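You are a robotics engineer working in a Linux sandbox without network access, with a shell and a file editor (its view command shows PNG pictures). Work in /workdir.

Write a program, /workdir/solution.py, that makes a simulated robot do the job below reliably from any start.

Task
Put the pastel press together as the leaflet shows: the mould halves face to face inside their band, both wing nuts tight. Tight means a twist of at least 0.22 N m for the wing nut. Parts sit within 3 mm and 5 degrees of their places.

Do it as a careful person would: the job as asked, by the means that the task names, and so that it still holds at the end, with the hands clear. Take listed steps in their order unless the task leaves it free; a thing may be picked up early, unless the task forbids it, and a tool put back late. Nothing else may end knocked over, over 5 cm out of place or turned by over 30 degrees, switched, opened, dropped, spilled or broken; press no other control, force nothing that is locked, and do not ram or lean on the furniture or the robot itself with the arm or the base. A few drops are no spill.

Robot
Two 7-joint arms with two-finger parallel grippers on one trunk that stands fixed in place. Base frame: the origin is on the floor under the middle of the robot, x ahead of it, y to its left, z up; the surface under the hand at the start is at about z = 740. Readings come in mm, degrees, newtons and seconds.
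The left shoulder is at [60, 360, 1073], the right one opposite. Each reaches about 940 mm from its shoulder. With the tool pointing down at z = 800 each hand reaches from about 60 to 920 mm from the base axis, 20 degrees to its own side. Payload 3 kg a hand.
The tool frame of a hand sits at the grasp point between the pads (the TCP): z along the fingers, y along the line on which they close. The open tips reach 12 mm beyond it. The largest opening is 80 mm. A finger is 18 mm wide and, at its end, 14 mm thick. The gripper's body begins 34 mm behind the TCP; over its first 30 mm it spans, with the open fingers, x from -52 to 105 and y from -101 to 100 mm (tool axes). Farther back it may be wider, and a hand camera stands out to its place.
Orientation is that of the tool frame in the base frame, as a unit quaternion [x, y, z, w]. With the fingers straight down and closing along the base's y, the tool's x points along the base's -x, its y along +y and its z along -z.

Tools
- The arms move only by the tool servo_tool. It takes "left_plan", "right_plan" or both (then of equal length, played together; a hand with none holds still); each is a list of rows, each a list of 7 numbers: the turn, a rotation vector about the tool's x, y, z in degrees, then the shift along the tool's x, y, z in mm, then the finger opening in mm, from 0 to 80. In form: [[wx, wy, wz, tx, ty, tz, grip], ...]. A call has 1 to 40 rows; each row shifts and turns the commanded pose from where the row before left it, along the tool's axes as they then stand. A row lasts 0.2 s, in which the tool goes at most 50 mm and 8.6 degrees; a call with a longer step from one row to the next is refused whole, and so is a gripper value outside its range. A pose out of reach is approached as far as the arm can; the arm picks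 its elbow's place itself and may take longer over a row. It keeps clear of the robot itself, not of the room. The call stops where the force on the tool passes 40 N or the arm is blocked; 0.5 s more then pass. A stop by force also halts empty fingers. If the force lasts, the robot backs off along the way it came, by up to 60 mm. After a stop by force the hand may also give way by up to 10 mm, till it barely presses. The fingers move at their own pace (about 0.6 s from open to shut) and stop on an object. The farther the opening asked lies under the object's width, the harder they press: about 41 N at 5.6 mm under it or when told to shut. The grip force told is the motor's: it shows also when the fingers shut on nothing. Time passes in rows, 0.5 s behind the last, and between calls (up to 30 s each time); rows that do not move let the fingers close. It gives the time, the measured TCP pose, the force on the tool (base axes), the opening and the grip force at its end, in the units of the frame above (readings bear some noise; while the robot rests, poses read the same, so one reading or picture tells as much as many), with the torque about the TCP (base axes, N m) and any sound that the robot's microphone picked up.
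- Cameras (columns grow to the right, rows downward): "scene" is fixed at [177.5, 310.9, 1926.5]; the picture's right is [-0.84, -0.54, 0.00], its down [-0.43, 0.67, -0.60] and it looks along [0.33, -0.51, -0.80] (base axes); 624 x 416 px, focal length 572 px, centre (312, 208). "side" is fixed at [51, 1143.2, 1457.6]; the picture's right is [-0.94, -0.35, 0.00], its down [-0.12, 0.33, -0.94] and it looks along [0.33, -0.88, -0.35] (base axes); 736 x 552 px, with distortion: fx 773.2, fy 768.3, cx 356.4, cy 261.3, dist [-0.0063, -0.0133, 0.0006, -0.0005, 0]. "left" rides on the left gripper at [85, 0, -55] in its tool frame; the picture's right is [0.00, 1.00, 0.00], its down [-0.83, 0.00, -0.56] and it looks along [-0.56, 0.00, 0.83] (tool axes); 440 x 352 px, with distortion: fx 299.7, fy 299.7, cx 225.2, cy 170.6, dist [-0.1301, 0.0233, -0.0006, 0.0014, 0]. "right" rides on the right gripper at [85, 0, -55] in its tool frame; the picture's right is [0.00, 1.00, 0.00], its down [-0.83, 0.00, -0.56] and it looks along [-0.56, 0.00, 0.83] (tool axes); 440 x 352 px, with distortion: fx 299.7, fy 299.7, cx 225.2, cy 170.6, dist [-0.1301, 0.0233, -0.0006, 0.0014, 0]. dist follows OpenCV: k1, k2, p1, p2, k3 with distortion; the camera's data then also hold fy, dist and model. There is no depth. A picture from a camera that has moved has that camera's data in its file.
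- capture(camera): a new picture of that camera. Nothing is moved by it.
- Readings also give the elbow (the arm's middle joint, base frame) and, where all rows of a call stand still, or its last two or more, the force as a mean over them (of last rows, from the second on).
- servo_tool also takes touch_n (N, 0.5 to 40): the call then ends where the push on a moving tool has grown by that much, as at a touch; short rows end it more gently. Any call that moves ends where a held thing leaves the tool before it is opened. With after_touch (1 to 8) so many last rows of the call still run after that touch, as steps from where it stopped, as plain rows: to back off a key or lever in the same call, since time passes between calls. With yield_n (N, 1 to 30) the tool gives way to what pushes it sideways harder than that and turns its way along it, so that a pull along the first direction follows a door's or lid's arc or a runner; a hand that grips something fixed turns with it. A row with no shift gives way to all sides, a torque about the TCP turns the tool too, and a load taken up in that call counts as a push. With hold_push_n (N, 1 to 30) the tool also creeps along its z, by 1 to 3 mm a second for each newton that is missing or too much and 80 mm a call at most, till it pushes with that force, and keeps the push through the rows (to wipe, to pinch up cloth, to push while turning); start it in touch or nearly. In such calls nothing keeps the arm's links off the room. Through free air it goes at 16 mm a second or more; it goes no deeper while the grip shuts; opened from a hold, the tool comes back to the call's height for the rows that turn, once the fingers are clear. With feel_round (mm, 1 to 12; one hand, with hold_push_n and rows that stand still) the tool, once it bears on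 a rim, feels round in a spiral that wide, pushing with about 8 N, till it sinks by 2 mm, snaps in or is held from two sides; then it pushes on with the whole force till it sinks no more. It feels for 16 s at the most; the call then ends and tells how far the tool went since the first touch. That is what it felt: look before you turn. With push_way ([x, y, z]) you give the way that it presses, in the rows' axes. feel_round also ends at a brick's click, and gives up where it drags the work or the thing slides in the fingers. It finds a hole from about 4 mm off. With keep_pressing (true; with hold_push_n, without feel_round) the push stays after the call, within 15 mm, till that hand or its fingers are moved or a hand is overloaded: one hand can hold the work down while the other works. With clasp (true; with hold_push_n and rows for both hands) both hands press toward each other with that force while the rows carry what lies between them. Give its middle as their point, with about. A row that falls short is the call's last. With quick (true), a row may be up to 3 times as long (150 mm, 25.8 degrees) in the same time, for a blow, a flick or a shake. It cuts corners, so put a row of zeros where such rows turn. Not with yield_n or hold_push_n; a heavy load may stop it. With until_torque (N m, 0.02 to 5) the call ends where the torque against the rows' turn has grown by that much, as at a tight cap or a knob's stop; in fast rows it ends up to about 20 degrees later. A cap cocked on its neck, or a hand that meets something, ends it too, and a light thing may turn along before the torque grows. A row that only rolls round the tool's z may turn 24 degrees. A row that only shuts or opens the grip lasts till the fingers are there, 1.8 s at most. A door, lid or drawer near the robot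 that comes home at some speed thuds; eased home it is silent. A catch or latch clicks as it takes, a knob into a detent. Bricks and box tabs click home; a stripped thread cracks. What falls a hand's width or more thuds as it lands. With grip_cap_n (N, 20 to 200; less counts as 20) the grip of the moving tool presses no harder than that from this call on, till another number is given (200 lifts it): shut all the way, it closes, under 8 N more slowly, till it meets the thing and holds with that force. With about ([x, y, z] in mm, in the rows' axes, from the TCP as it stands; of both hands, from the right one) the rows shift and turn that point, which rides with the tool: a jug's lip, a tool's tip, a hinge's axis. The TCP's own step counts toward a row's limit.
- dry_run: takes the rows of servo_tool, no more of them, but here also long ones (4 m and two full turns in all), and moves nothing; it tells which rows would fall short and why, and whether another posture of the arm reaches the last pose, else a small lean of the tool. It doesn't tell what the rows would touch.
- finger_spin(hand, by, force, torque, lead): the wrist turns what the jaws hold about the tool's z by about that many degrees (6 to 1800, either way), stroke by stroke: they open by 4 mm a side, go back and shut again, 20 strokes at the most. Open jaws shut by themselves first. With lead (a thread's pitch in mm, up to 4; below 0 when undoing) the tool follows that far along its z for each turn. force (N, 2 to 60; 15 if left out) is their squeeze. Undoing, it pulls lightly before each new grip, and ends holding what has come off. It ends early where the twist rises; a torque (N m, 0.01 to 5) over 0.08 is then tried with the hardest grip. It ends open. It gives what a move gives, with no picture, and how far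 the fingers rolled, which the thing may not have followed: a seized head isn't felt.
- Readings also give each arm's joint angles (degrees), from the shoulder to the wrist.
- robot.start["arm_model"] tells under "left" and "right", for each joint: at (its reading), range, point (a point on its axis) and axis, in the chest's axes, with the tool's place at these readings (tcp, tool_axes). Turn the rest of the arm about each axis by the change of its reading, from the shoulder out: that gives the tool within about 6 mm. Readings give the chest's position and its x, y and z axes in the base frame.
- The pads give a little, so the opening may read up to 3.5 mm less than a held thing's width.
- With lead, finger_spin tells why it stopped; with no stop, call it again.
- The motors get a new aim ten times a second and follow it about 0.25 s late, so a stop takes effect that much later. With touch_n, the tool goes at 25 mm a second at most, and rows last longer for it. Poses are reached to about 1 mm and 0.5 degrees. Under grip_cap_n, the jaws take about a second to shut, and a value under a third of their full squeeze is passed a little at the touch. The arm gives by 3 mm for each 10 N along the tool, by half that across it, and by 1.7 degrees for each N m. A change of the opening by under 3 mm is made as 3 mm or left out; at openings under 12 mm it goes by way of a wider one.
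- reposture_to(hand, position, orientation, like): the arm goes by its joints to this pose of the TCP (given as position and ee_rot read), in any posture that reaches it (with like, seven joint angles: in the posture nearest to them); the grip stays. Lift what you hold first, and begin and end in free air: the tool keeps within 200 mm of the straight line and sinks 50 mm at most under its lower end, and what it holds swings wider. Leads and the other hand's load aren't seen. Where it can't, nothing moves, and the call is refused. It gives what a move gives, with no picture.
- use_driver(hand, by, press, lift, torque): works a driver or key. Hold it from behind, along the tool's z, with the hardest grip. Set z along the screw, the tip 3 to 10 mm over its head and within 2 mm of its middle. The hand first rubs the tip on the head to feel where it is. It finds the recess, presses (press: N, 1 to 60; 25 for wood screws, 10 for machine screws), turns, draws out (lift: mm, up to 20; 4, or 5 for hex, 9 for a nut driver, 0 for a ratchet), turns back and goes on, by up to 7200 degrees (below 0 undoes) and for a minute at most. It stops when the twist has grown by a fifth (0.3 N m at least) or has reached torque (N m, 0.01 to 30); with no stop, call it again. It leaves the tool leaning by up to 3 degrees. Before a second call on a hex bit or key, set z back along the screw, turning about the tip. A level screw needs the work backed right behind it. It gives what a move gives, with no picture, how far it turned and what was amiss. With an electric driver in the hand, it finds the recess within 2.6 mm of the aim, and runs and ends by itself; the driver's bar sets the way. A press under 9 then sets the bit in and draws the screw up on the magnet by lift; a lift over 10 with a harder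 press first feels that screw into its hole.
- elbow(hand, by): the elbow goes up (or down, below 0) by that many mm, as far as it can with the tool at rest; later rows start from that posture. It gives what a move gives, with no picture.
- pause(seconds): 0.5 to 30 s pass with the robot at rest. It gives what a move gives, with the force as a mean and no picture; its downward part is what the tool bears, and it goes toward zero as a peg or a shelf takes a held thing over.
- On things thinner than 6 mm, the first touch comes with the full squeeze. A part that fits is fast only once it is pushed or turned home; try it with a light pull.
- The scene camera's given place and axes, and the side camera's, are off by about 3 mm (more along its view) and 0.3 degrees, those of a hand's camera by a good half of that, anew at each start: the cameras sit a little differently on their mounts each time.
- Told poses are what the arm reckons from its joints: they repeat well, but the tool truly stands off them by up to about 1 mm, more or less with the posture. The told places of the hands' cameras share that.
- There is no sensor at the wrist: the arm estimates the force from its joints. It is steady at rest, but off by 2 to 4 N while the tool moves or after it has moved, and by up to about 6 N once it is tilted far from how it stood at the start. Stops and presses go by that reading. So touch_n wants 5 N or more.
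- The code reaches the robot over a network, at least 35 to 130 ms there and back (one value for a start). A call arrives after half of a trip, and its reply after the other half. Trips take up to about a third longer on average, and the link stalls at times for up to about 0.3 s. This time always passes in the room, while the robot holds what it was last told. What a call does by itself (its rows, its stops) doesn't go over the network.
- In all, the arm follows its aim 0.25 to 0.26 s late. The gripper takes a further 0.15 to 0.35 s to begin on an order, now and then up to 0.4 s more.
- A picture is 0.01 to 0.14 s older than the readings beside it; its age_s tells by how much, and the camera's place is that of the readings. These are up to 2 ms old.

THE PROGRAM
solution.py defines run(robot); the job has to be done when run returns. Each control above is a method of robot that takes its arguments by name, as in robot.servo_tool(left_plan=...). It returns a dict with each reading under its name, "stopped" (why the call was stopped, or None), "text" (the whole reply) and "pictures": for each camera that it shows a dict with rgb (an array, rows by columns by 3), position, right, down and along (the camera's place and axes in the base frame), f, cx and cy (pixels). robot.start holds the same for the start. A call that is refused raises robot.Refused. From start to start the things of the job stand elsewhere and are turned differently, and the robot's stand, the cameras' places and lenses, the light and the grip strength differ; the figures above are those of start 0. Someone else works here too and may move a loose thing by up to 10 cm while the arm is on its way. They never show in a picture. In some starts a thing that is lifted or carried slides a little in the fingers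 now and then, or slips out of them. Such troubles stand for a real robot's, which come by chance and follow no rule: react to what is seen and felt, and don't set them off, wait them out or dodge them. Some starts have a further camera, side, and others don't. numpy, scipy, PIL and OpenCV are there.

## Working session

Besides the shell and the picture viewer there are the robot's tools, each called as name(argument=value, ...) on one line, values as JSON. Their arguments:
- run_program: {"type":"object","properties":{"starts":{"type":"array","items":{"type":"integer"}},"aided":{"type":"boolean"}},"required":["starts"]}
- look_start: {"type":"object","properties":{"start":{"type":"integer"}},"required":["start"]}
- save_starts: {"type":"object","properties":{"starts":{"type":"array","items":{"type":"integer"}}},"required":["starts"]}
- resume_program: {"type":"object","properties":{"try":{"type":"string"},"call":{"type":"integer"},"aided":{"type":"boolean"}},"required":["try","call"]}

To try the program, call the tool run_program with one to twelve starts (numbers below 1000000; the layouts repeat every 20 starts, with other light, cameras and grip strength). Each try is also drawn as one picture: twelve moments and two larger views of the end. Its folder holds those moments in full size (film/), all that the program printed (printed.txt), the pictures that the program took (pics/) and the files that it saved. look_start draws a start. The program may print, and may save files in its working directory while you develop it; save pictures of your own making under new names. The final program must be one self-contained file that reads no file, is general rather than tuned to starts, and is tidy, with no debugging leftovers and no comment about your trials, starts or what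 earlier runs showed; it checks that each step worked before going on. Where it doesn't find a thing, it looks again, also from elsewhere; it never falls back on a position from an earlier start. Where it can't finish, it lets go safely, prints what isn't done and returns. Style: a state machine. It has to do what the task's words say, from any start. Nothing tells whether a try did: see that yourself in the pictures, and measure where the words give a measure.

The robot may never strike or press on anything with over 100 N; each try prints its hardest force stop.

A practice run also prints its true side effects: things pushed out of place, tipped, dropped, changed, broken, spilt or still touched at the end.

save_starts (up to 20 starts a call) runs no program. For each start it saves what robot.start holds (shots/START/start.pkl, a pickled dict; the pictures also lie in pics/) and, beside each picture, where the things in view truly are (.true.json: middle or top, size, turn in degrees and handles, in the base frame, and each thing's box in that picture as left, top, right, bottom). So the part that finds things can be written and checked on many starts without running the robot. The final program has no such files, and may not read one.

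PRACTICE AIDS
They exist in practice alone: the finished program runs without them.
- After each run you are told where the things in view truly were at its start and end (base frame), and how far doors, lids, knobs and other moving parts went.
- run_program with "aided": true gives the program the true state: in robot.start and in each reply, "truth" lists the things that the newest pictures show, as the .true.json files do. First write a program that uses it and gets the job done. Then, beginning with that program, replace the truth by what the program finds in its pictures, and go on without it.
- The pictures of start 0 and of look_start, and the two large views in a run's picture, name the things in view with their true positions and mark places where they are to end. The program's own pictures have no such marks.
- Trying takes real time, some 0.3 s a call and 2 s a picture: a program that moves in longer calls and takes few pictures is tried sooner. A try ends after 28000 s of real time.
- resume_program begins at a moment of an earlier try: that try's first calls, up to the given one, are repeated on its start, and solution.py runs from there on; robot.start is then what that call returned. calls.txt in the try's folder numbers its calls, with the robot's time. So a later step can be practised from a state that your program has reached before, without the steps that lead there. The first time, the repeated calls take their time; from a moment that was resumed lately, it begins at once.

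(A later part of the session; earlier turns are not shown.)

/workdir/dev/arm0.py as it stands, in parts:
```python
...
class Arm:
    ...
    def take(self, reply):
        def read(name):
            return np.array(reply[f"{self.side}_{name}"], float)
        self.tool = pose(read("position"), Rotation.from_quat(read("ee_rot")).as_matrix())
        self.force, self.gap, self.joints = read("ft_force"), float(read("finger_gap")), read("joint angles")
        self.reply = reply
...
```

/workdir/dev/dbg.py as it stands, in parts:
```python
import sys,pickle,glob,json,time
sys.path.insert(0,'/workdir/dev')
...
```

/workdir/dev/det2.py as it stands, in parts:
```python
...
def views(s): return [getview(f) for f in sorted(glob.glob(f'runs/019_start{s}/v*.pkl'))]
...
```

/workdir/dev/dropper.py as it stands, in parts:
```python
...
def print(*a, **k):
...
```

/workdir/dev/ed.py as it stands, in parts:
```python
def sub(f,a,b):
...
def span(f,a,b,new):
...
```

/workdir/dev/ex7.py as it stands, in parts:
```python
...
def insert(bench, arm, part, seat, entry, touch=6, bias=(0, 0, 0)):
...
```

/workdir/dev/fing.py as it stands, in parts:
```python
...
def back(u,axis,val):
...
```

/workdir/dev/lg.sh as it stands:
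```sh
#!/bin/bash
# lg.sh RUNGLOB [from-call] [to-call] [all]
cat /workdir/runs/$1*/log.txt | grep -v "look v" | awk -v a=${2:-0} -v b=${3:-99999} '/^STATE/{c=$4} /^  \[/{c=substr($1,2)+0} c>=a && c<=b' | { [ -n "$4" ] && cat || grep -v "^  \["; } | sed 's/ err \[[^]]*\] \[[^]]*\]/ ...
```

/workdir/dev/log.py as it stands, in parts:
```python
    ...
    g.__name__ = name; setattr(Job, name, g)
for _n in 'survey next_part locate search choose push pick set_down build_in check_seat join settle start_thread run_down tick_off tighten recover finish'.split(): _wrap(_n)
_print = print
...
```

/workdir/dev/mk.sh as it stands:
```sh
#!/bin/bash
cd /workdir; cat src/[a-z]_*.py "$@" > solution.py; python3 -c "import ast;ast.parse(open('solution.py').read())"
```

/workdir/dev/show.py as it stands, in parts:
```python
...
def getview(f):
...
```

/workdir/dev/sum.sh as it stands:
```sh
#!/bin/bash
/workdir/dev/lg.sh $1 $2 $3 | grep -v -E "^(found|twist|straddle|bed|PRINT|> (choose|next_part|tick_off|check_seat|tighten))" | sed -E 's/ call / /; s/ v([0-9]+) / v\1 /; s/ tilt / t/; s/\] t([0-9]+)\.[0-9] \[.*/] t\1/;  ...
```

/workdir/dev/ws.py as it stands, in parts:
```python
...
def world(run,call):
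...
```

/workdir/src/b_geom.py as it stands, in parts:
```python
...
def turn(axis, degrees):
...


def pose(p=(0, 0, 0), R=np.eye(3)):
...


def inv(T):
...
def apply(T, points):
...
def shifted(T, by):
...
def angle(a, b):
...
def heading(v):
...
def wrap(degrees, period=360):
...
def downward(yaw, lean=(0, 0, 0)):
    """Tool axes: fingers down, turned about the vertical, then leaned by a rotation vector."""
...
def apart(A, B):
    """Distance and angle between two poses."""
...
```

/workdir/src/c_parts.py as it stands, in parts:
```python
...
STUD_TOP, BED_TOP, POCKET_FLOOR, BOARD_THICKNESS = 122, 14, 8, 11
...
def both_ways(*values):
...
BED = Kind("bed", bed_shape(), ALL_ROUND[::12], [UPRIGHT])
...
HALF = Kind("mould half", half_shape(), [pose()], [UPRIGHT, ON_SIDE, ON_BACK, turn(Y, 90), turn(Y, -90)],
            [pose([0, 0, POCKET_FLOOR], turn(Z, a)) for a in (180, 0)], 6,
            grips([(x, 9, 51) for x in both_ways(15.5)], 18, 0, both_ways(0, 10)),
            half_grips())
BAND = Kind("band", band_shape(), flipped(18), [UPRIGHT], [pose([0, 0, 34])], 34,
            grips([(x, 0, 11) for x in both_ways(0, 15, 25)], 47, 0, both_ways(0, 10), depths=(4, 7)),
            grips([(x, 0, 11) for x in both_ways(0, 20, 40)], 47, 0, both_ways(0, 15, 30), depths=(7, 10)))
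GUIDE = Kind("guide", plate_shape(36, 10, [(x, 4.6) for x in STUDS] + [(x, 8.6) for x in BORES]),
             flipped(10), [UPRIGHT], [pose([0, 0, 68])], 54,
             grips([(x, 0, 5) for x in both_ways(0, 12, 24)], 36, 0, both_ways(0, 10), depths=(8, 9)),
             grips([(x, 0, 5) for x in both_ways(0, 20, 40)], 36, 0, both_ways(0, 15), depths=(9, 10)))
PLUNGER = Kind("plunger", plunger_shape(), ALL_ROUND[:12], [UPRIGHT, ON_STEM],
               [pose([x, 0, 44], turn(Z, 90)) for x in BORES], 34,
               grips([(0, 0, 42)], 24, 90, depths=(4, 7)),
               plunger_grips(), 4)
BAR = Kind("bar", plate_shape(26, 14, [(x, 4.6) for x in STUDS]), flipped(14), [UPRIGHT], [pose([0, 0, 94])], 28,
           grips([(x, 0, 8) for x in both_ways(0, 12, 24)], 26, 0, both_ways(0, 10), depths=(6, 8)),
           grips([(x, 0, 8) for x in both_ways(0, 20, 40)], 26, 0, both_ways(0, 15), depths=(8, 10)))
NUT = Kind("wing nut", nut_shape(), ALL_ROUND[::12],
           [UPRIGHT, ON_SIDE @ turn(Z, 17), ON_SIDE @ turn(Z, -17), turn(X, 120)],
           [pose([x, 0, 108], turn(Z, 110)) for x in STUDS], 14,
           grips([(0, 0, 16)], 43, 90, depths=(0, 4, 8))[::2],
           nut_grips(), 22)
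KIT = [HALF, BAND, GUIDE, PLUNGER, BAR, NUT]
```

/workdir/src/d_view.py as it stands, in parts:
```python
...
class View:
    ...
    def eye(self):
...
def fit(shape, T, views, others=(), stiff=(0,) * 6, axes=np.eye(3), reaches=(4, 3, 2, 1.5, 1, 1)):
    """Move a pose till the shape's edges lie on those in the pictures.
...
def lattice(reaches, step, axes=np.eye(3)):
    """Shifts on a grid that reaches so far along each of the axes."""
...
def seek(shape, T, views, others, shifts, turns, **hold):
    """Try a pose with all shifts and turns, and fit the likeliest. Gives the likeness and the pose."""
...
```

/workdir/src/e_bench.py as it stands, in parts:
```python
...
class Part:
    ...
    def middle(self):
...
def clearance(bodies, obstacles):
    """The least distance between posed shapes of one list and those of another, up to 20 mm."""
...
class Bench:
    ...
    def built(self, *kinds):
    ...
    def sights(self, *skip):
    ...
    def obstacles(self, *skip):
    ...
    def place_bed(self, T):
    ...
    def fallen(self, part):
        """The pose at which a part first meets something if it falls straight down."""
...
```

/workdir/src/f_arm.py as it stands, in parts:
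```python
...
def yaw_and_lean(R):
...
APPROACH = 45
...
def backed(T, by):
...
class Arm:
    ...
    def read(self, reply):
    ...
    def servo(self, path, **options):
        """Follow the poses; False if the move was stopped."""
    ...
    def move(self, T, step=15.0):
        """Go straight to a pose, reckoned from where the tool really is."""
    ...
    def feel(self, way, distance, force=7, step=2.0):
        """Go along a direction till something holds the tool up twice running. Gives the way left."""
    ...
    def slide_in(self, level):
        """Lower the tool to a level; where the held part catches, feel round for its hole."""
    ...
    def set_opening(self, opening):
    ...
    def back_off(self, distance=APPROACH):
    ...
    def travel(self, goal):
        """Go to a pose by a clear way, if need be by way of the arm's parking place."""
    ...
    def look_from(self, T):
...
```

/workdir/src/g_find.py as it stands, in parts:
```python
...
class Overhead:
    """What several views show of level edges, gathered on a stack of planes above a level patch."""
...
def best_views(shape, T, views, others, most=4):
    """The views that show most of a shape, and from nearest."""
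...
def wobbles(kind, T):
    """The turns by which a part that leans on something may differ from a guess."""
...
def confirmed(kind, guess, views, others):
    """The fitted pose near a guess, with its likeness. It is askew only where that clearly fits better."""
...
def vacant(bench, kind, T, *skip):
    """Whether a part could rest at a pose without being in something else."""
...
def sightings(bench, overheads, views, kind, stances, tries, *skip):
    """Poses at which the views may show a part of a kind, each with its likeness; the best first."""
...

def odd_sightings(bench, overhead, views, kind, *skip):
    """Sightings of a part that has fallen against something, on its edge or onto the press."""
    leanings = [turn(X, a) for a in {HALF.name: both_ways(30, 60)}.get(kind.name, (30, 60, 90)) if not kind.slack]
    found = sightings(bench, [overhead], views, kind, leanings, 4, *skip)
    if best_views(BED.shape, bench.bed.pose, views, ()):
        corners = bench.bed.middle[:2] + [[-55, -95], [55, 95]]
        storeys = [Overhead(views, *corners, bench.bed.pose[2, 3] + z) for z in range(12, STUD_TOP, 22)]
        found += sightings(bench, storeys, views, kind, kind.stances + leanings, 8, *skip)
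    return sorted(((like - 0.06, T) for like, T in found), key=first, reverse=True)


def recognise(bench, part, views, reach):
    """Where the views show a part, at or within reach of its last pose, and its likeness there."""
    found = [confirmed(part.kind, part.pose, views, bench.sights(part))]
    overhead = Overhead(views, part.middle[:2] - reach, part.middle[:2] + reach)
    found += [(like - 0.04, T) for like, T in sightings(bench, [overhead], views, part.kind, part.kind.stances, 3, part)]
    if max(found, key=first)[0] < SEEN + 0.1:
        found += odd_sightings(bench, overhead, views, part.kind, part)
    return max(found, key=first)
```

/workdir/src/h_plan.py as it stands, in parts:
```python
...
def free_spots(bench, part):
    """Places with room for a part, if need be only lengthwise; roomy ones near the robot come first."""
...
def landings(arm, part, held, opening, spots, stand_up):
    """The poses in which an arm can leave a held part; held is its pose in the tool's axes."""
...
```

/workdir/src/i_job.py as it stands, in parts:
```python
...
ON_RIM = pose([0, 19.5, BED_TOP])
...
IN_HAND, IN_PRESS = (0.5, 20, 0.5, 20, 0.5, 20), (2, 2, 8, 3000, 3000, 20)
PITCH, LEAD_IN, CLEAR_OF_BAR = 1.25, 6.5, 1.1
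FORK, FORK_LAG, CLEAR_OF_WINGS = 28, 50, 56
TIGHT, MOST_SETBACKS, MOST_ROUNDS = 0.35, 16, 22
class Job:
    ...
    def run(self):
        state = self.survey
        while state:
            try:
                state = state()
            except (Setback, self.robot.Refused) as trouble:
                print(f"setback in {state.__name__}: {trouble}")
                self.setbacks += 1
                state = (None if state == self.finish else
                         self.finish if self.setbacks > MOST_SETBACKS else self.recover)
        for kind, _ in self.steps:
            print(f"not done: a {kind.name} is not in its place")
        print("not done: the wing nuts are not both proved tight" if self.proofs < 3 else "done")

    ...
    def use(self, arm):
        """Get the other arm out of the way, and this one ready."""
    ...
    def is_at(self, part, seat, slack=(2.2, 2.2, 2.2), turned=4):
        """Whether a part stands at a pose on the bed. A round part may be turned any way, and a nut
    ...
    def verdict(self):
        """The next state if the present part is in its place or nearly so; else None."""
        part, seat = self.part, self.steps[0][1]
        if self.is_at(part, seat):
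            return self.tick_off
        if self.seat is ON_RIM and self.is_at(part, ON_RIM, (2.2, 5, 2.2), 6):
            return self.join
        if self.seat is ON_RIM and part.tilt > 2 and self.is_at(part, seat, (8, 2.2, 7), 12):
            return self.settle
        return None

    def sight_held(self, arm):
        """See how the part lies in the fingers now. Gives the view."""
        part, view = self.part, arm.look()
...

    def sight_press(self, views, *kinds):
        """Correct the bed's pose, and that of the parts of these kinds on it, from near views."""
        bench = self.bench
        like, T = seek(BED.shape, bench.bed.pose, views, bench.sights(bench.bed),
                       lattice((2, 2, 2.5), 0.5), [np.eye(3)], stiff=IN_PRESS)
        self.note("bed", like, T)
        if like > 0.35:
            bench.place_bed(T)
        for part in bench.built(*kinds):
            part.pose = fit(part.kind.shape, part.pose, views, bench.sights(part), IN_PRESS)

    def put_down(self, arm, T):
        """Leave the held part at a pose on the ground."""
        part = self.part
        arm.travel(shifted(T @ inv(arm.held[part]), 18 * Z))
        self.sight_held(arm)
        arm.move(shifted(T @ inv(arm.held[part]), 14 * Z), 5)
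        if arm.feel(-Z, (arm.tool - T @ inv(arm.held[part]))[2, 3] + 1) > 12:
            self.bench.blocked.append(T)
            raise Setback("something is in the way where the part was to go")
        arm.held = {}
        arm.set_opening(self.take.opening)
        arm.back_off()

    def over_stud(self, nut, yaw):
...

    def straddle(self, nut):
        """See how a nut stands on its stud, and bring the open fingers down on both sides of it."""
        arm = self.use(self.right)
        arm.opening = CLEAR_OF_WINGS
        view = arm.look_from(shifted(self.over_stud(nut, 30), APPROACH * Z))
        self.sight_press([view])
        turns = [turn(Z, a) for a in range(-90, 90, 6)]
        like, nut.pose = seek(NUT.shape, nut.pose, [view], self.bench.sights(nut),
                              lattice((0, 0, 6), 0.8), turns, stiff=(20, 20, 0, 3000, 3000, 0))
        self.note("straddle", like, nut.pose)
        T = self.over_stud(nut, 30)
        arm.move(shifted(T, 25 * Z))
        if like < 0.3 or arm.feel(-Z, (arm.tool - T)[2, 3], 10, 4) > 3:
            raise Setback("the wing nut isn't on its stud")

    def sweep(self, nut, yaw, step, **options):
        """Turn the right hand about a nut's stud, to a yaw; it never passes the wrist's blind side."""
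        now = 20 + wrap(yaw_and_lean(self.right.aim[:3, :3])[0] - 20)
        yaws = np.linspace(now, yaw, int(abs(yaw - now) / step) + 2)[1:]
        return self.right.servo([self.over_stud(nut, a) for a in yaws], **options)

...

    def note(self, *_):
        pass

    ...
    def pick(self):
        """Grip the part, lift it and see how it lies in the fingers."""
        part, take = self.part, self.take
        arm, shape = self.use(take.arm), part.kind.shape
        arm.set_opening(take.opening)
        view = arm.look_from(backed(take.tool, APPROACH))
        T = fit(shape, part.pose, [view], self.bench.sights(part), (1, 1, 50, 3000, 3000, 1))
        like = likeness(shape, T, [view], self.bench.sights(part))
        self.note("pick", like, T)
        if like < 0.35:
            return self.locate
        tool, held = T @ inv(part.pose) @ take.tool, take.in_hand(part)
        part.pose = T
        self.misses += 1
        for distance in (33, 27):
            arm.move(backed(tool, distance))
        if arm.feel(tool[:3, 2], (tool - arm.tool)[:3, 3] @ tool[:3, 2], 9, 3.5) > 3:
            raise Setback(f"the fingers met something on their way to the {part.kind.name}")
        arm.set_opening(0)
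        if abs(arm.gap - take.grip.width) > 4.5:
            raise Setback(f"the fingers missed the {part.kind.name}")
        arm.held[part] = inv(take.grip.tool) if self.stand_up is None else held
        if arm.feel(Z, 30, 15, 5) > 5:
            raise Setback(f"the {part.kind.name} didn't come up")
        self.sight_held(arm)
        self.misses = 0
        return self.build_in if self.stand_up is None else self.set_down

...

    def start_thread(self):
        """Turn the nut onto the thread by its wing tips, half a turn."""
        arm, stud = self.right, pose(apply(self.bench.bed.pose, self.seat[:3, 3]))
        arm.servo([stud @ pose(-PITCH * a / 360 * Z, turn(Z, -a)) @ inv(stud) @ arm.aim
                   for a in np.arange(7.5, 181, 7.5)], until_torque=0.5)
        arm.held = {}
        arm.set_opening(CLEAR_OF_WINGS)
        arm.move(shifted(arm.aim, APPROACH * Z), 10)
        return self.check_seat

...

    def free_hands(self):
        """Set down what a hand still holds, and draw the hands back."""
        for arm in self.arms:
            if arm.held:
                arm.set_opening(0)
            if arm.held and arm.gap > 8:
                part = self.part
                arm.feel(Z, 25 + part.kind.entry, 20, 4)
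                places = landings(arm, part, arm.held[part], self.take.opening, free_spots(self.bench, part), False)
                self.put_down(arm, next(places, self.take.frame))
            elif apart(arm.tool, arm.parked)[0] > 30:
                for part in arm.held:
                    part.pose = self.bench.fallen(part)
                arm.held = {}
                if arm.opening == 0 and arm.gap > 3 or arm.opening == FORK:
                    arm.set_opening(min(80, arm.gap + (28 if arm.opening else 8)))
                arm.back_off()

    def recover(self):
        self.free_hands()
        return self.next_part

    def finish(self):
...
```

View /workdir/tmp/m.png

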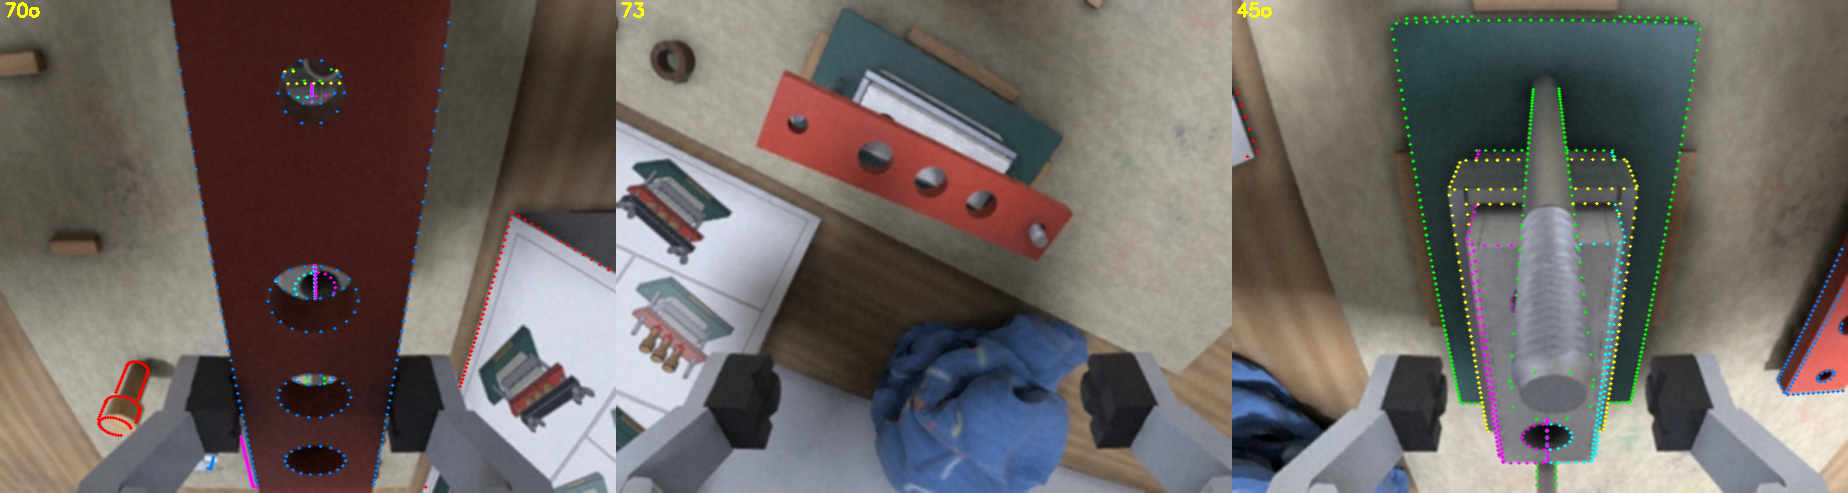

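```bash
cd /workdir && dev/lg.sh 034_start45 441 | grep -E "^(twist|straddle|> )" | sed -E 's/ v[0-9]+//; s/ tilt.*//; s/ wing nut//; s/\[[-0-9.]+ [-0-9.]+ ([0-9.]+) ?\]/\1/; s/twist /t/; s/straddle /S/; s/ call//' | tr '\n' ' ' | fold -w 250; echo; dev/lg.sh 034_start55 482 | grep -E "^(twist|straddle|> )" | sed -E 's/ v[0-9]+//; s/ tilt.*//; s/ wing nut//; s/\[[-0-9.]+ [-0-9.]+ ([0-9.]+) ?\]/\1/; s/twist /t/; s/straddle /S/; s/ call//' | tr '\n' ' ' | fold -w 250
```

```text
> tick_off 441 > next_part 441 > run_down 441 S70 113.9 t2 113.6 t5 113.0 t3 112.4 t0 111.8 t1 111.1 t3 110.5 t3 109.9 t2 109.3 t5 109.1 S69 113.9 t0 113.7 t-1 113.0 t6 112.4 t3 111.8 t3 111.2 t1 110.5 t5 109.9 t1 109.3 t6 109.1 > tighten 523 S74 109
.2 t2 108.8 t4 108.6 > tighten 541 S77 109.3 t3 108.9 t5 108.6 > tighten 560 S73 108.9 t2 108.5 t4 108.3 > tighten 578 S76 108.8 t0 108.4 t3 108.2 > tighten 596 S73 108.3 t2 107.9 t2 107.7 > tighten 614 S72 108.2 t1 107.7 t-1 107.5 > tighten 632 S72 
107.9 t26 107.7 t20 107.6 > tighten 658 S75 107.8 t16 107.4 t43 107.2 > tighten 681 S73 107.7 t21 107.7 t25 107.6 > tighten 707 S72 107.2 t51 107.2 > tighten 716 S74 108.2 t25 108.2 t15 108.2 > tighten 747 S71 107.5 t18 107.4 t27 107.4 > tighten 774 
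S75 108.2 t52 108.1 > tighten 783 S76 107.5 t19 107.5 t23 107.5 > tighten 814 S71 108.2 t20 108.2 t24 108.2 > tighten 838 S73 107.5 t26 107.5 t20 107.5 > tighten 863 S71 108.2 t57 108.2 > tighten 872 S71 107.8 t53 107.8 > tighten 881 S76 108.5 t51 10
8.5 > finish 890 
> tick_off 482 > next_part 482 > run_down 482 S67 114.4 t2 114.2 t3 113.5 t2 112.9 t1 112.3 t2 111.7 t2 111.0 t3 110.4 t2 109.8 t3 109.2 t3 109.1 S67 114.1 t3 113.9 t6 113.3 t2 112.7 t2 112.0 t2 111.4 t1 110.8 t6 110.2 t2 109.5 t3 109.1 > tighten 573
 S67 109.2 t4 109.1 t2 108.6 > tighten 591 S68 109.0 t3 108.5 t1 108.3 > tighten 610 S61 108.6 t3 108.5 t2 108.0 > tighten 628 S65 108.4 t2 107.9 t4 107.8 > tighten 647 S63 108.0 t5 107.8 t19 107.6 > tighten 671 S66 108.0 t25 107.7 t49 107.7 > tighte
n 688 S69 107.8 t40 107.7 > tighten 698 S69 108.0 t37 108.0 > finish 707 
```

```bash
cd /workdir && dev/lg.sh 034_start45 720 747 all | sed -E 's/ lean \[[^]]*\]//; s/ q \[[^]]*\]//; s/stopped in row/row/; s/\(right hand\): //' | cut -c1-170
```

```text
 [720] r n7 {'touch_n': 10} -> [734.1 -179.6 876.7] yaw 30.2 F [-0.3 -0.2 1.1] Tq [0.0 -0.0 0.2] gap 55.6 
 [721] r n4 -> [734.2 -179.4 876.3] yaw -39.7 F [0.1 -1.3 0.5] Tq [0.2 0.0 0.3] gap 55.6 
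 [722] r n1 -> [734.1 -179.4 875.8] yaw -39.6 F [0.1 -0.4 -0.3] Tq [0.2 -0.0 0.4] gap 27.6 
 [723] r n56 {'until_torque': 0.2} -> [734.3 -179.6 875.7] yaw -60.0 F [0.3 -0.2 -1. ] Tq [0.0 0.0 0.3 ] gap 37.4 ['row 23 the torque gr
 [724] r n35 {'until_torque': 0.2} -> [734.4 -179.6 875.8] yaw -60.9 F [0.1 -0.2 -0.7] Tq [0.1 0.0 0.4] gap 29.4 ['row 3 the torque gre
 [725] r n35 {'until_torque': 0.2} -> [734.4 -179.6 875.7] yaw -61.5 F [-0.2 0.4 0.2] Tq [0.0 -0.0 0.4] gap 29.7 ['row 3 the torque grew b
 [726] r n34 {'until_torque': 0.2} -> [734.4 -179.6 875.7] yaw -61.6 F [0.1 0.7 -0.6] Tq [-0.0 -0.1 0.4] gap 29.4 ['row 3 the torque gre
 [727] r n34 {'until_torque': 0.2} -> [734.3 -179.6 875.8] yaw -62.1 F [-0.1 0.3 0.2] Tq [0.1 -0.0 0.4] gap 29.7 ['row 3 the torque gr
 [728] r n33 {'until_torque': 0.2} -> [734.3 -179.6 875.7] yaw -62.5 F [0.2 1.3 0.4] Tq [-0.0 -0.1 0.4] gap 29.7 ['row 3 the torque gre
 [729] r n33 {'until_torque': 0.2} -> [734.3 -179.6 875.8] yaw -62.7 F [0.7 1. 0.3] Tq [-0.0 -0.1 0.5] gap 29.7 ['row 3 the torque grew
 [730] r n33 {'until_torque': 0.2} -> [734.3 -179.6 875.8] yaw -63.3 F [1.7 -0.4 -0.7] Tq [0.0 0.0 0.5] gap 29.7 ['row 3 the torque gre
 [731] r n32 {'until_torque': 0.2} -> [734.3 -179.6 875.8] yaw -63.3 F [0.8 -0.2 0.1] Tq [0.0 0.0 0.5] gap 29.7 ['row 3 the torque grew
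 [732] r n32 {'until_torque': 0.2} -> [734.3 -179.6 875.8] yaw -63.5 F [-0.2 0.2 -0.4] Tq [-0.0 -0.0 0.5 ] gap 29.7 ['row 3 the torque 
 [733] r n1 -> [734.3 -179.7 875.9] yaw -63.7 F [0.2 0.9 0.1] Tq [-0.0 0.0 0.2] gap 55.6 
twist 25 v129 [-69.7 -0.6 108.2] tilt 0.3
 [734] r n1 -> [734.4 -179.7 877.2] yaw -45.6 F [0.4 1.2 -0.9] Tq [-0.0 0. 0.3] gap 55.6 
 [735] r n1 -> [734.5 -179.9 877.1] yaw -45.6 F [0.5 1.1 -0.2] Tq [-0.0 0.0 0.2] gap 27.6 
 [736] r n50 {'until_torque': 0.2} -> [734.2 -179.7 876.6] yaw -61.6 F [0.3 0.8 -0.2] Tq [-0.0 0.1 0.4] gap 28.3 ['row 18 the torque gre
 [737] r n34 {'until_torque': 0.2} -> [734.2 -179.7 876.6] yaw -62.7 F [0.3 1. 0.4] Tq [-0.1 0.1 0.4] gap 29.0 ['row 3 the torque gre
 [738] r n33 {'until_torque': 0.2} -> [734.2 -179.7 876.5] yaw -62.7 F [0. 0.1 -0.4] Tq [0. -0.0 0.4] gap 29.0 ['row 3 the torque gre
 [739] r n33 {'until_torque': 0.2} -> [734.2 -179.7 876.5] yaw -63.5 F [-0.4 -0.3 -0.4] Tq [0. -0.1 0.5 ] gap 29.4 ['row 3 the torque
 [740] r n32 {'until_torque': 0.2} -> [734.2 -179.7 876.5] yaw -63.6 F [0. -0.6 0.4] Tq [-0.0 -0.1 0.5] gap 29.4 ['row 3 the torque g
 [741] r n32 {'until_torque': 0.2} -> [734.1 -179.7 876.5] yaw -63.3 F [1. -0.2 -0.1] Tq [0. 0.0 0.3] gap 29.0 ['row 3 the torque gre
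 [742] r n32 {'until_torque': 0.2} -> [734.1 -179.7 876.5] yaw -63.9 F [0.4 0. 0.3] Tq [-0.0 -0.1 0.3] gap 29.4 ['row 2 the torque gr
 [743] r n32 {'until_torque': 0.2} -> [734.1 -179.7 876.5] yaw -64.0 F [-0.5 0.2 0.2] Tq [0.0 -0.1 0.3] gap 29.4 ['row 2 the torque gre
 [744] r n31 {'until_torque': 0.2} -> [734.1 -179.7 876.4] yaw -63.7 F [-0.6 0.2 -0.2] Tq [0.1 -0.0 0.3] gap 29.0 ['row 3 the torque gr
 [745] r n32 {'until_torque': 0.2} -> [734.1 -179.7 876.4] yaw -64.2 F [0.4 0.7 -0.7] Tq [-0.0 -0.0 0.4] gap 29.4 ['row 2 the torque gr
 [746] r n1 -> [734.1 -179.6 876.4] yaw -64.5 F [0.1 1.3 -0.9] Tq [-0.2 -0.1 0.3] gap 56.3 
twist 15 v129 [-69.7 -0.6 108.2] tilt 0.3
 [747] r n6 -> [733.8 -179.7 921.3] yaw -64.1 F [0.6 1.1 -0.3] Tq [-0.0 0.0 0.4] gap 56.3 
> tighten call 747 wing nut
```

```bash
cd /workdir && cat dev/ws.py; cat > tmp/t.py <<'E'
import sys; sys.path.insert(0,'/workdir/dev')
from ws import *
from show import getview
job=world('034_start44',296); B=job.bench; part=job.part
vs=[getview(f'runs/034_start44/v{n:03d}.pkl') for n in range(82,94)]
T0=B.bed.pose@pose([0.15,0.59,110.15],turn(Y,-9.4))
B.parts.remove(part)
bv=best_views(GUIDE.shape,T0,vs,B.sights()); print(len(bv))
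like,T=confirmed(GUIDE,T0,vs,B.sights()); print(like,(inv(B.bed.pose)@T).round(1), vacant(B,GUIDE,T), clearance([(GUIDE.shape,T)],B.obstacles()))
t0=time.time()
oh=Overhead(vs,(400,-820),(930,280))
for l,T in odd_sightings(B,oh,vs,GUIDE): print(round(l,2),(inv(B.bed.pose)@T)[:3,3].round(),angle(T[:3,2],Z))
print(time.time()-t0)
E
python3 tmp/t.py
```

```text
import sys; sys.path.insert(0,'/workdir/dev')
from dbg import *
use('a','b','c','d','e','f','g','h','i')
np.set_printoptions(precision=1, suppress=True, linewidth=200)
K={k.name:k for k in KIT+[BED,LEAFLET]}
class Rb: Refused=KeyError
def world(run,call):
    d=glob.glob(f'/workdir/runs/{run}*')[0]; S=load(sorted(glob.glob(f'{d}/state_{call:04d}_*.pkl'))[-1])
    r=Rb(); r.start=load(f'/workdir/shots/{int(d.split("start")[-1])%20}/start.pkl'); r.start.update(S['start']); job=Job(r); B=job.bench
    for n,T,seat in S['parts']:
        p=Part(K[n],T); p.seat=seat; B.parts.append(p)
    B.bed=[p for p in B.parts if p.kind is BED][0]
    for a,m in zip(job.arms,S['arms']): a.mount,a.offset,a.opening=m
    job.steps=job.steps[len(job.steps)-S['steps']:]; job.part=None if S['part'] is None else B.parts[S['part']]
    return job
def tl(T): y,l=yaw_and_lean(T[:3,:3]); return f'{T[:3,3]} y{y:.0f} {l[:2]}'
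def put(arm,T): arm.tool=arm.aim=T; arm.joints=arm.kin.posture(T)
3
0.8654030093352678 [[  1.    0.   -0.2   0.2]
 [  0.    1.    0.2  -0.1]
 [  0.2  -0.2   1.  110.7]
 [  0.    0.    0.    1. ]] True -1.1836915978305385
0.16 [-0. -7. 92.] 7.858892502721909e-05
0.15 [ 0. -5. 87.] 0.0001903857801555179
0.13 [  0. -13.  80.] 0.0006217184147319822
0.12 [ -4. -18.  79.] 0.0007834967761021053
0.1 [369. 107.   3.] 0.0003548988244978011
10.763902187347412
```

```bash
cd /workdir && cat > tmp/e.py <<'E'
import sys; sys.path.insert(0,'/workdir/dev')
from ed import *
span('g','def odd_sightings','def recognise','''def odd_sightings(bench, overhead, views, kind, *skip):
    """Sightings of a part that has fallen against something, on its edge, onto the press or into it."""
    rolls = () if kind.slack else both_ways(30, 60) if kind is HALF else (30, 60, 90)
    leanings, others = [turn(X, a) for a in rolls], bench.sights(*skip)
    found = sightings(bench, [overhead], views, kind, leanings, 4, *skip)
    if best_views(BED.shape, bench.bed.pose, views, ()):
        corners = bench.bed.middle[:2] + [[-55, -95], [55, 95]]
        storeys = [Overhead(views, *corners, bench.bed.pose[2, 3] + z) for z in range(12, STUD_TOP, 22)]
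        found += sightings(bench, storeys, views, kind, kind.stances + leanings, 8, *skip)
        for seat in kind.seats:
            T = shifted(bench.bed.pose @ seat, kind.entry / 2 * Z)
            like, T = seek(kind.shape, T, best_views(kind.shape, T, views, others), others,
                           lattice((3, 3, kind.entry / 2), 3), wobbles(kind, T))
            if vacant(bench, kind, T, *skip):
                found.append((like, T))
    return sorted(((like - 0.06, T) for like, T in found), key=first, reverse=True)


''')
# bed sighting
span('i','    def sight_press','    def put_down','''    def sight_press(self, views, *kinds):
        """Correct the bed's pose, and that of the parts of these kinds on it, from near views."""
        bench = self.bench

        def seek_bed(shifts, turns):
            return seek(BED.shape, bench.bed.pose, views, bench.sights(bench.bed), shifts, turns, stiff=IN_PRESS)
        like, T = seek_bed(lattice((2, 2, 2.5), 0.5), [np.eye(3)])
        if like < 0.55:
            far_like, far = seek_bed(lattice((15, 15, 0), 1.5), [turn(Z, a) for a in both_ways(0, 1, 2, 3)])
            if far_like > max(0.5, like + 0.1):
                like, T = far_like, far
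        self.note("bed", like, T)
        if like > 0.35:
            bench.place_bed(T)
        for part in bench.built(*kinds):
            part.pose = fit(part.kind.shape, part.pose, views, bench.sights(part), IN_PRESS)

''')
sub('i','''        if self.seat is ON_RIM and part.tilt > 2 and self.is_at(part, seat, (8, 2.2, 7), 12):
            return self.settle
        return None
''','''        if self.seat is ON_RIM and part.tilt > 2 and self.is_at(part, seat, (8, 2.2, 7), 12):
            return self.settle
        if part.kind in PLATES and self.is_at(part, seat, (4, 4, part.kind.entry - 4), 26):
            return self.unjam
        return None
''')
sub('i','''        arm.set_opening(take.opening)
        view = arm.look_from(backed(take.tool, APPROACH))
''','''        arm.set_opening(take.opening)
        if part.kind in PLATES and self.stand_up is None:
            # Once it is in the hand, a plate hides the bed from the camera.
            self.sight_press([arm.look_from(shifted(self.bench.bed.pose @ self.seat @ take.grip.tool, 70 * Z))])
        view = arm.look_from(backed(take.tool, APPROACH))
''')
sub('i','''        if arm.feel(Z, 30, 15, 5) > 5:
            raise''','''        if arm.feel(Z, 30, 15, 5) > 5:
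            arm.held = {}
            raise''')
sub('i','''    def start_thread(self):''','''    def unjam(self):
        """Press on the high end of a plate that sticks on the studs."""
        arm, part = self.use(self.right), self.part
        top = max(apply(part.pose, [(x, 0, 2 * part.kind.shape.middle[2]) for x in (-50, 50)]), key=itemgetter(2))
        arm.set_opening(0)
        arm.travel(pose(top + 24 * Z, downward(heading(self.bench.bed.pose[:3, 0]))))
        arm.feel(-Z, 24, 20)
        arm.move(shifted(arm.tool, APPROACH * Z), 10)
        return self.locate

    def start_thread(self):''')
sub('c','KIT = [HALF, BAND, GUIDE, PLUNGER, BAR, NUT]','KIT, PLATES = [HALF, BAND, GUIDE, PLUNGER, BAR, NUT], [GUIDE, BAR]')
span('i','    def sweep(self','    def note(self','''    def wrist_yaw(self):
        """The right hand's yaw, counted so that it never passes the wrist's blind side."""
        return 20 + wrap(yaw_and_lean(self.right.aim[:3, :3])[0] - 20)

    def sweep(self, nut, yaw, step, **options):
        """Turn the right hand about a nut's stud, to a yaw."""
        yaws = np.linspace(self.wrist_yaw(), yaw, int(abs(yaw - self.wrist_yaw()) / step) + 2)[1:]
        return self.right.servo([self.over_stud(nut, a) for a in yaws], **options)

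    def wind(self, nut, most, gently):
        """One stroke of at most so many degrees, with the fingers as a fork on a nut's wings.
        Gives the twist that the nut withstood."""
        arm = self.right
        touch = 13 + wrap(heading(nut.pose[:3, 0]) - FORK_LAG - 13, 180)
        end = max(touch - most, -95)
        self.sweep(nut, touch + 18, 22.5)
        arm.set_opening(FORK)
        idle = arm.torque[2]
        for tries in range(10):
            ended = self.sweep(nut, end, 1 if gently else 17, until_torque=0.22 if gently else 0.3)
            if tries and not ended and arm.torque[2] - idle < TIGHT:
                self.sweep(nut, self.wrist_yaw() - 1.5, 1)
            gently, loaded = True, arm.torque[2]
            if ended or loaded - idle > TIGHT + 0.07:
                break
        turned = max(0, touch - self.wrist_yaw())
        nut.pose = nut.pose @ pose(-PITCH * turned / 360 * Z, turn(Z, -turned))
        arm.set_opening(CLEAR_OF_WINGS)
        self.note("twist", loaded - arm.torque[2], nut.pose)
        return loaded - arm.torque[2]

''')
span('i','    def free_hands','    def recover','''    def free_hands(self):
        """Set down what a hand still holds, and draw the hands back."""
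        for arm in self.arms:
            part = next(iter(arm.held), None)
            if part:
                arm.set_opening(0)
            if part and arm.gap > 8 and arm.feel(Z, 25 + part.kind.entry, 15, 4) < 5 and arm.gap > 8:
                spots = free_spots(self.bench, part)
                T = next(landings(arm, part, arm.held[part], self.take.opening, spots, False), None)
                if T is not None:
                    self.put_down(arm, T)
                    continue
                arm.travel(self.take.tool)
            if apart(arm.tool, arm.parked)[0] > 30:
                if part:
                    part.pose = self.bench.fallen(part)
                arm.held = {}
                if arm.opening == 0 and arm.gap > 3 or arm.opening == FORK:
                    arm.set_opening(min(80, arm.gap + (28 if arm.opening else 8)))
                arm.back_off()

''')
E
cat dev/ed.py; grep -n "^def wrap" -A3 src/b_geom.py
```

```text
def sub(f,a,b):
    import glob
    f=glob.glob(f'/workdir/src/{f}_*.py')[0]
    s=open(f).read(); assert s.count(a)==1,(f,a,s.count(a)); open(f,'w').write(s.replace(a,b))
def span(f,a,b,new):
    import glob
    f=glob.glob(f'/workdir/src/{f}_*.py')[0]
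    s=open(f).read(); i=s.index(a); j=s.index(b,i+1) if b else len(s); open(f,'w').write(s[:i]+new+s[j:])
46:def wrap(degrees, period=360):
47-    return (degrees + period / 2) % period - period / 2
48-
49-
```

```bash
cd /workdir && python3 - <<'E'
s=open('tmp/e.py').read()
s=s.replace('''                spots = free_spots(self.bench, part)
                T = next(landings(arm, part, arm.held[part], self.take.opening, spots, False), None)
                if T is not None:
                    self.put_down(arm, T)
                    continue
                arm.travel(self.take.tool)
            if apart''','''                places = landings(arm, part, arm.held[part], self.take.opening, free_spots(self.bench, part), False)
                self.put_down(arm, next(places, self.take.tool @ arm.held[part]))
            elif apart''')
s=s.replace('''        if part.kind in PLATES and self.is_at(''','''        if part.kind in PLATES and self.misses % 3 < 2 and self.is_at(''')
s=s.replace('''        arm.feel(-Z, 24, 20)
''','''        self.misses += 1
        if arm.feel(-Z, 24, 20) > 9:
            arm.slide_in(top[2] + 4)
''')
open('tmp/e.py','w').write(s)
E
python3 tmp/e.py && python3 tmp/t.py; cat dev/st.py tmp/stop.py; ls runs/034_start44/state_02[6-9]*
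```

```text
3
0.8654030093352678 [[  1.    0.   -0.2   0.2]
 [  0.    1.    0.2  -0.1]
 [  0.2  -0.2   1.  110.7]
 [  0.    0.    0.    1. ]] True -1.1836915978305385
0.78 [  0.  -0. 111.] 13.615524879762996
0.16 [-0. -7. 92.] 7.858892502721909e-05
0.15 [ 0. -5. 87.] 0.0001903857801555179
0.13 [  0. -13.  80.] 0.0006217184147319822
0.12 [ -4. -18.  79.] 0.0007834967761021053
0.1 [369. 107.   3.] 0.0003548988244978011
11.390411615371704
import sys,pickle,base64,glob
f=sorted(glob.glob(f'/workdir/runs/{sys.argv[1]}*/state_{int(sys.argv[2]):04d}_*.pkl'))[-1]; print(f)
open('/workdir/tmp/state.py','w').write('\nSTATE = %r\n'%base64.b64encode(open(f,'rb').read()))

_to = Job.tick_off
def _tick(self):
    _to(self); return None
_tick.__name__='tick_off'; Job.tick_off=_tick
_pr=print
def print(*a,**k):
    if not str(a[0]).startswith('not done'): _pr(*a,**k)
runs/034_start44/state_0275_locate.pkl
runs/034_start44/state_0275_next_part.pkl
runs/034_start44/state_0279_choose.pkl
runs/034_start44/state_0296_locate.pkl
runs/034_start44/state_0296_next_part.pkl
```

```bash
cd /workdir && python3 dev/st.py 034_start44 296; dev/mk.sh dev/log.py tmp/state.py
```

```text
/workdir/runs/034_start44/state_0296_next_part.pkl
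```

resume_program(try="034_start44", call=296)

```text
start 44: the program ran to its end; ended at 1664 s after 292 calls; force stops 0; side effects: none; picture: runs/038_start44/film.png
truly, at the start (base frame, mm): mould half middle [760.0, 125.0, 781.0], turned -75.0 degrees; mould half middle [705.0, 83.0, 781.0], turned -80.0 degrees; steel mould band middle [588.0, 70.0, 760.0], turned -90.0 degrees; red plunger guide middle [588.0, -200.0, 764.0], turned -90.0 degrees; beech plunger middle [815.0, -185.0, 776.0], turned 178.0 degrees; beech plunger middle [734.0, -498.0, 776.0], turned 146.0 degrees; beech plunger middle [704.0, -572.0, 776.0], turned 27.0 degrees; black press bar middle [683.0, -455.0, 758.0], turned -90.0 degrees; wing nut middle [537.0, -190.0, 760.0], turned 111.0 degrees; wing nut middle [626.0, -487.0, 760.0], turned -108.0 degrees; blue painting t-shirt middle [953.0, -23.0, 784.0], its own corners (two of the hem, then the upper outer ends) [[1047.0, -15.0, 744.0], [943.0, -41.0, 742.0], [1034.0, 106.0, 752.0], [1022.0, -82.0, 741.0]], the middle of its top edge [843.0, 9.0, 745.0], 12% lying open; press board middle [673.0, -200.0, 752.0], turned -90.0 degrees; press bed middle [733.0, -200.0, 812.0], turned -90.0 degrees
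truly, at the end (base frame, mm): mould half middle [746.0, -201.0, 789.0], turned -89.0 degrees; mould half middle [724.0, -201.0, 789.0], turned 91.0 degrees; steel mould band middle [735.0, -202.0, 794.0], turned -90.0 degrees; red plunger guide middle [735.0, -200.0, 865.0], turned 90.0 degrees; beech plunger middle [737.0, -499.0, 776.0], turned 145.0 degrees; beech plunger middle [707.0, -573.0, 776.0], turned 27.0 degrees; black press bar middle [686.0, -456.0, 758.0], turned -90.0 degrees; wing nut middle [485.0, -176.0, 748.0], turned 81.0 degrees; wing nut middle [631.0, -485.0, 760.0], turned -109.0 degrees
setback in pick: the guide didn't come up
setback in pick: the guide didn't come up
setback in pick: the guide didn't come up
setback in pick: the guide didn't come up
setback in pick: the guide didn't come up
setback in pick: the guide isn't in the fingers as it should be
setback in pick: the guide didn't come up
not done: a guide is not in its place
not done: a plunger is not in its place
not done: a plunger is not in its place
not done: a plunger is not in its place
not done: a bar is not in its place
not done: a wing nut is not in its place
not done: a wing nut is not in its place
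not done: the wing nuts are not both proved tight
```

```bash
cd /workdir && sed -i 's/join settle start_thread/join settle unjam start_thread/' dev/log.py; dev/lg.sh 038 0 100 all | sed -E 's/ lean \[[^]]*\]//; s/ q \[[^]]*\]//; s/stopped in row/row/; s/\(right hand\): //' | cut -c1-190 | awk '/^found/{f=1} f' | grep -v -E "^found (wing|plu|bar)" | head -40; grep "NOTE locate" runs/038*/log.txt | cut -c1-90 | head -12
```

```text
NOTE locate 21 v2 [ -9.6  -36.21  19.15] rv [-0.01 -0.01 -0.14] tilt 0.0
NOTE locate 81 v8 [  0.15   0.32 109.9 ] rv [-8.39 -9.31  0.46] tilt 12.5
NOTE locate 76 v10 [ -0.4    0.55 109.87] rv [ 1.09 -9.41  0.37] tilt 9.5
NOTE locate 75 v12 [ -0.24   0.82 109.37] rv [ 1.27 -9.31  0.58] tilt 9.4
NOTE locate 72 v16 [  0.35  -0.27 108.32] rv [ 0.6  -9.45  0.1 ] tilt 9.5
NOTE locate 73 v18 [ -0.41   0.6  108.92] rv [ 3.75 -9.48  0.4 ] tilt 10.2
NOTE locate 73 v20 [ -0.33   0.45 108.61] rv [ 4.69 -9.24  0.55] tilt 10.4
NOTE locate 78 v24 [  0.66   1.24 108.89] rv [ 5.51 -9.46  0.43] tilt 10.9
NOTE locate 73 v26 [ -0.35   1.05 108.27] rv [-0.85 -9.39 -0.01] tilt 9.4
NOTE locate 78 v28 [  0.08   0.81 108.88] rv [ 0.31 -9.42 -0.01] tilt 9.4
NOTE locate 77 v32 [  0.46   0.9  108.63] rv [ 1.17 -9.55 -0.17] tilt 9.6
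NOTE locate 73 v34 [ -0.46   1.15 108.14] rv [-0.22 -9.4  -0.13] tilt 9.4
```

```bash
cd /workdir && dev/lg.sh 038 24 50 all | sed -E 's/ lean \[[^]]*\]//; s/ q \[[^]]*\]//; s/stopped in row/row/; s/\(right hand\): //' | cut -c1-260 | head -40; python3 dev/show.py 038 2 2 9 10
```

```text
 [24] r n12 {'touch_n': 20} -> [737.9 -248. 893.5] yaw -89.3 F [1.6 -0.5 2.3] Tq [-0.1 0.1 0.1] gap 0.0 ["row 10 touch
 [25] r n9 {'touch_n': 20} -> [737.3 -248.1 891.8] yaw -89.5 F [0. -0.3 0. ] Tq [0.0 0.1 -0.0] gap 0.0 ["row 7 touch
 [26] r n8 {'touch_n': 20} -> [738.6 -247.9 891.5] yaw -89.5 F [-0.4 -0.6 2.9] Tq [-0.0 0.0 0.0] gap 0.0 ["row 7 touch
 [27] r n7 {'touch_n': 7} -> [738.2 -247.8 891.5] yaw -89.5 F [-0.5 -0.6 1.3] Tq [0.0 0.0 0.1] gap 0.0 ["row 4 touch
 [28] r n2 {'hold_push_n': 10, 'feel_round': 3, 'push_way': [0.04237182173826497, 0.0143239963949942, 0.99989997209221]} -> [739.2 -245.9 891.3] yaw -88.6 F [-3. 3.1 9. ] Tq [0.0 -0.0 -
 [29] r n6 -> [739.3 -248.8 933. ] yaw -89.6 F [-0.7 0. -0.1] Tq [-0.0 0.0 -0.0] gap 0.0 
> locate call 29 guide
 [30] r n8 -> [735.4 -203.3 989.8] yaw -89.6 F [0.5 0.3 0.5] Tq [-0.0 -0.0 0.1] gap 79.9 
 [32] r n23 -> [738. -198.2 989.6] yaw 29.9 F [-1.8 -1.2 1.5] Tq [0.1 -0.1 0.1] gap 79.9 
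locate 76 v10 [-0.4 0.5 109.8] tilt 9.5
bed 63 v10 [-0.1 0.0 0.3] tilt 0.0
> choose call 33 guide
 [34] r n1 -> [738. -198.1 989.7] yaw 29.9 F [-1.8 -1.3 1.5] Tq [0.1 -0.1 0.1] gap 0.0 
 [35] r n23 -> [735. -248.5 900.7] yaw -89.3 F [-1.8 0.2 0.9] Tq [0.0 -0.1 0.1] gap 0.0 
 [36] r n12 {'touch_n': 20} -> [736. -247.6 891.6] yaw -89.3 F [-1.1 -0.3 1.8] Tq [0.0 -0.0 0.0] gap 0.0 ["row 12 touch
 [37] r n8 {'touch_n': 20} -> [735.5 -248.5 891.5] yaw -89.3 F [0.3 -1.3 3.3] Tq [0. 0.0 0.1] gap 0.0 ["row 7 touch
 [38] r n7 {'touch_n': 7} -> [735.4 -248.7 891.6] yaw -89.3 F [1. -0.9 0.4] Tq [0.0 0.0 0.0] gap 0.0 ["row 4 touch
 [39] r n2 {'hold_push_n': 10, 'feel_round': 3, 'push_way': [0.028447567052836053, -0.02812748191018811, 0.999919978714337]} -> [737.1 -247.2 891.5] yaw -89.1 F [-0.8 4.6 8.9] Tq [-0.
 [40] r n6 -> [737. -250.9 932.7] yaw -89.6 F [0. 0.1 1. ] Tq [-0.0 0.0 0.0] gap 0.0 
> locate call 40 guide
 [41] r n8 -> [734.5 -203. 990.5] yaw -89.8 F [-1. -1.1 0.6] Tq [0.1 -0.1 0. ] gap 79.9 
 [43] r n23 -> [737.5 -198. 990.1] yaw 29.9 F [0.8 -0.9 1.5] Tq [0.1 0.0 0.0] gap 79.9 
locate 75 v12 [-0.2 0.8 109.3] tilt 9.4
bed 61 v12 [-0.0 0.0 0.2] tilt 0.0
> choose call 44 guide
> pick call 44 guide
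 [45] r n1 -> [737.5 -197.9 990.1] yaw 29.9 F [0.8 -1. 1.5] Tq [0.1 0.0 0.0] gap 50.0 
 [46] r n23 -> [733.8 -202.3 900.2] yaw -89.4 F [-1.7 -0.7 2. ] Tq [0.0 -0.2 -0.0] gap 50.0 
bed 72 v13 [-0.5 0.1 0.5] tilt 0.0
 [48] r n7 -> [733.9 -200.7 917.2] yaw -89.0 F [-0.8 -0.9 0.1] Tq [0.0 -0.1 0. ] gap 50.0 
pick 76 v14 [0.4 0.2 108.9] tilt 9.4
 [50] r n2 -> [733.2 -200. 905.8] yaw -89.0 F [1.1 -0.5 0.4] Tq [0.1 0.1 0.1] gap 50.0 
```

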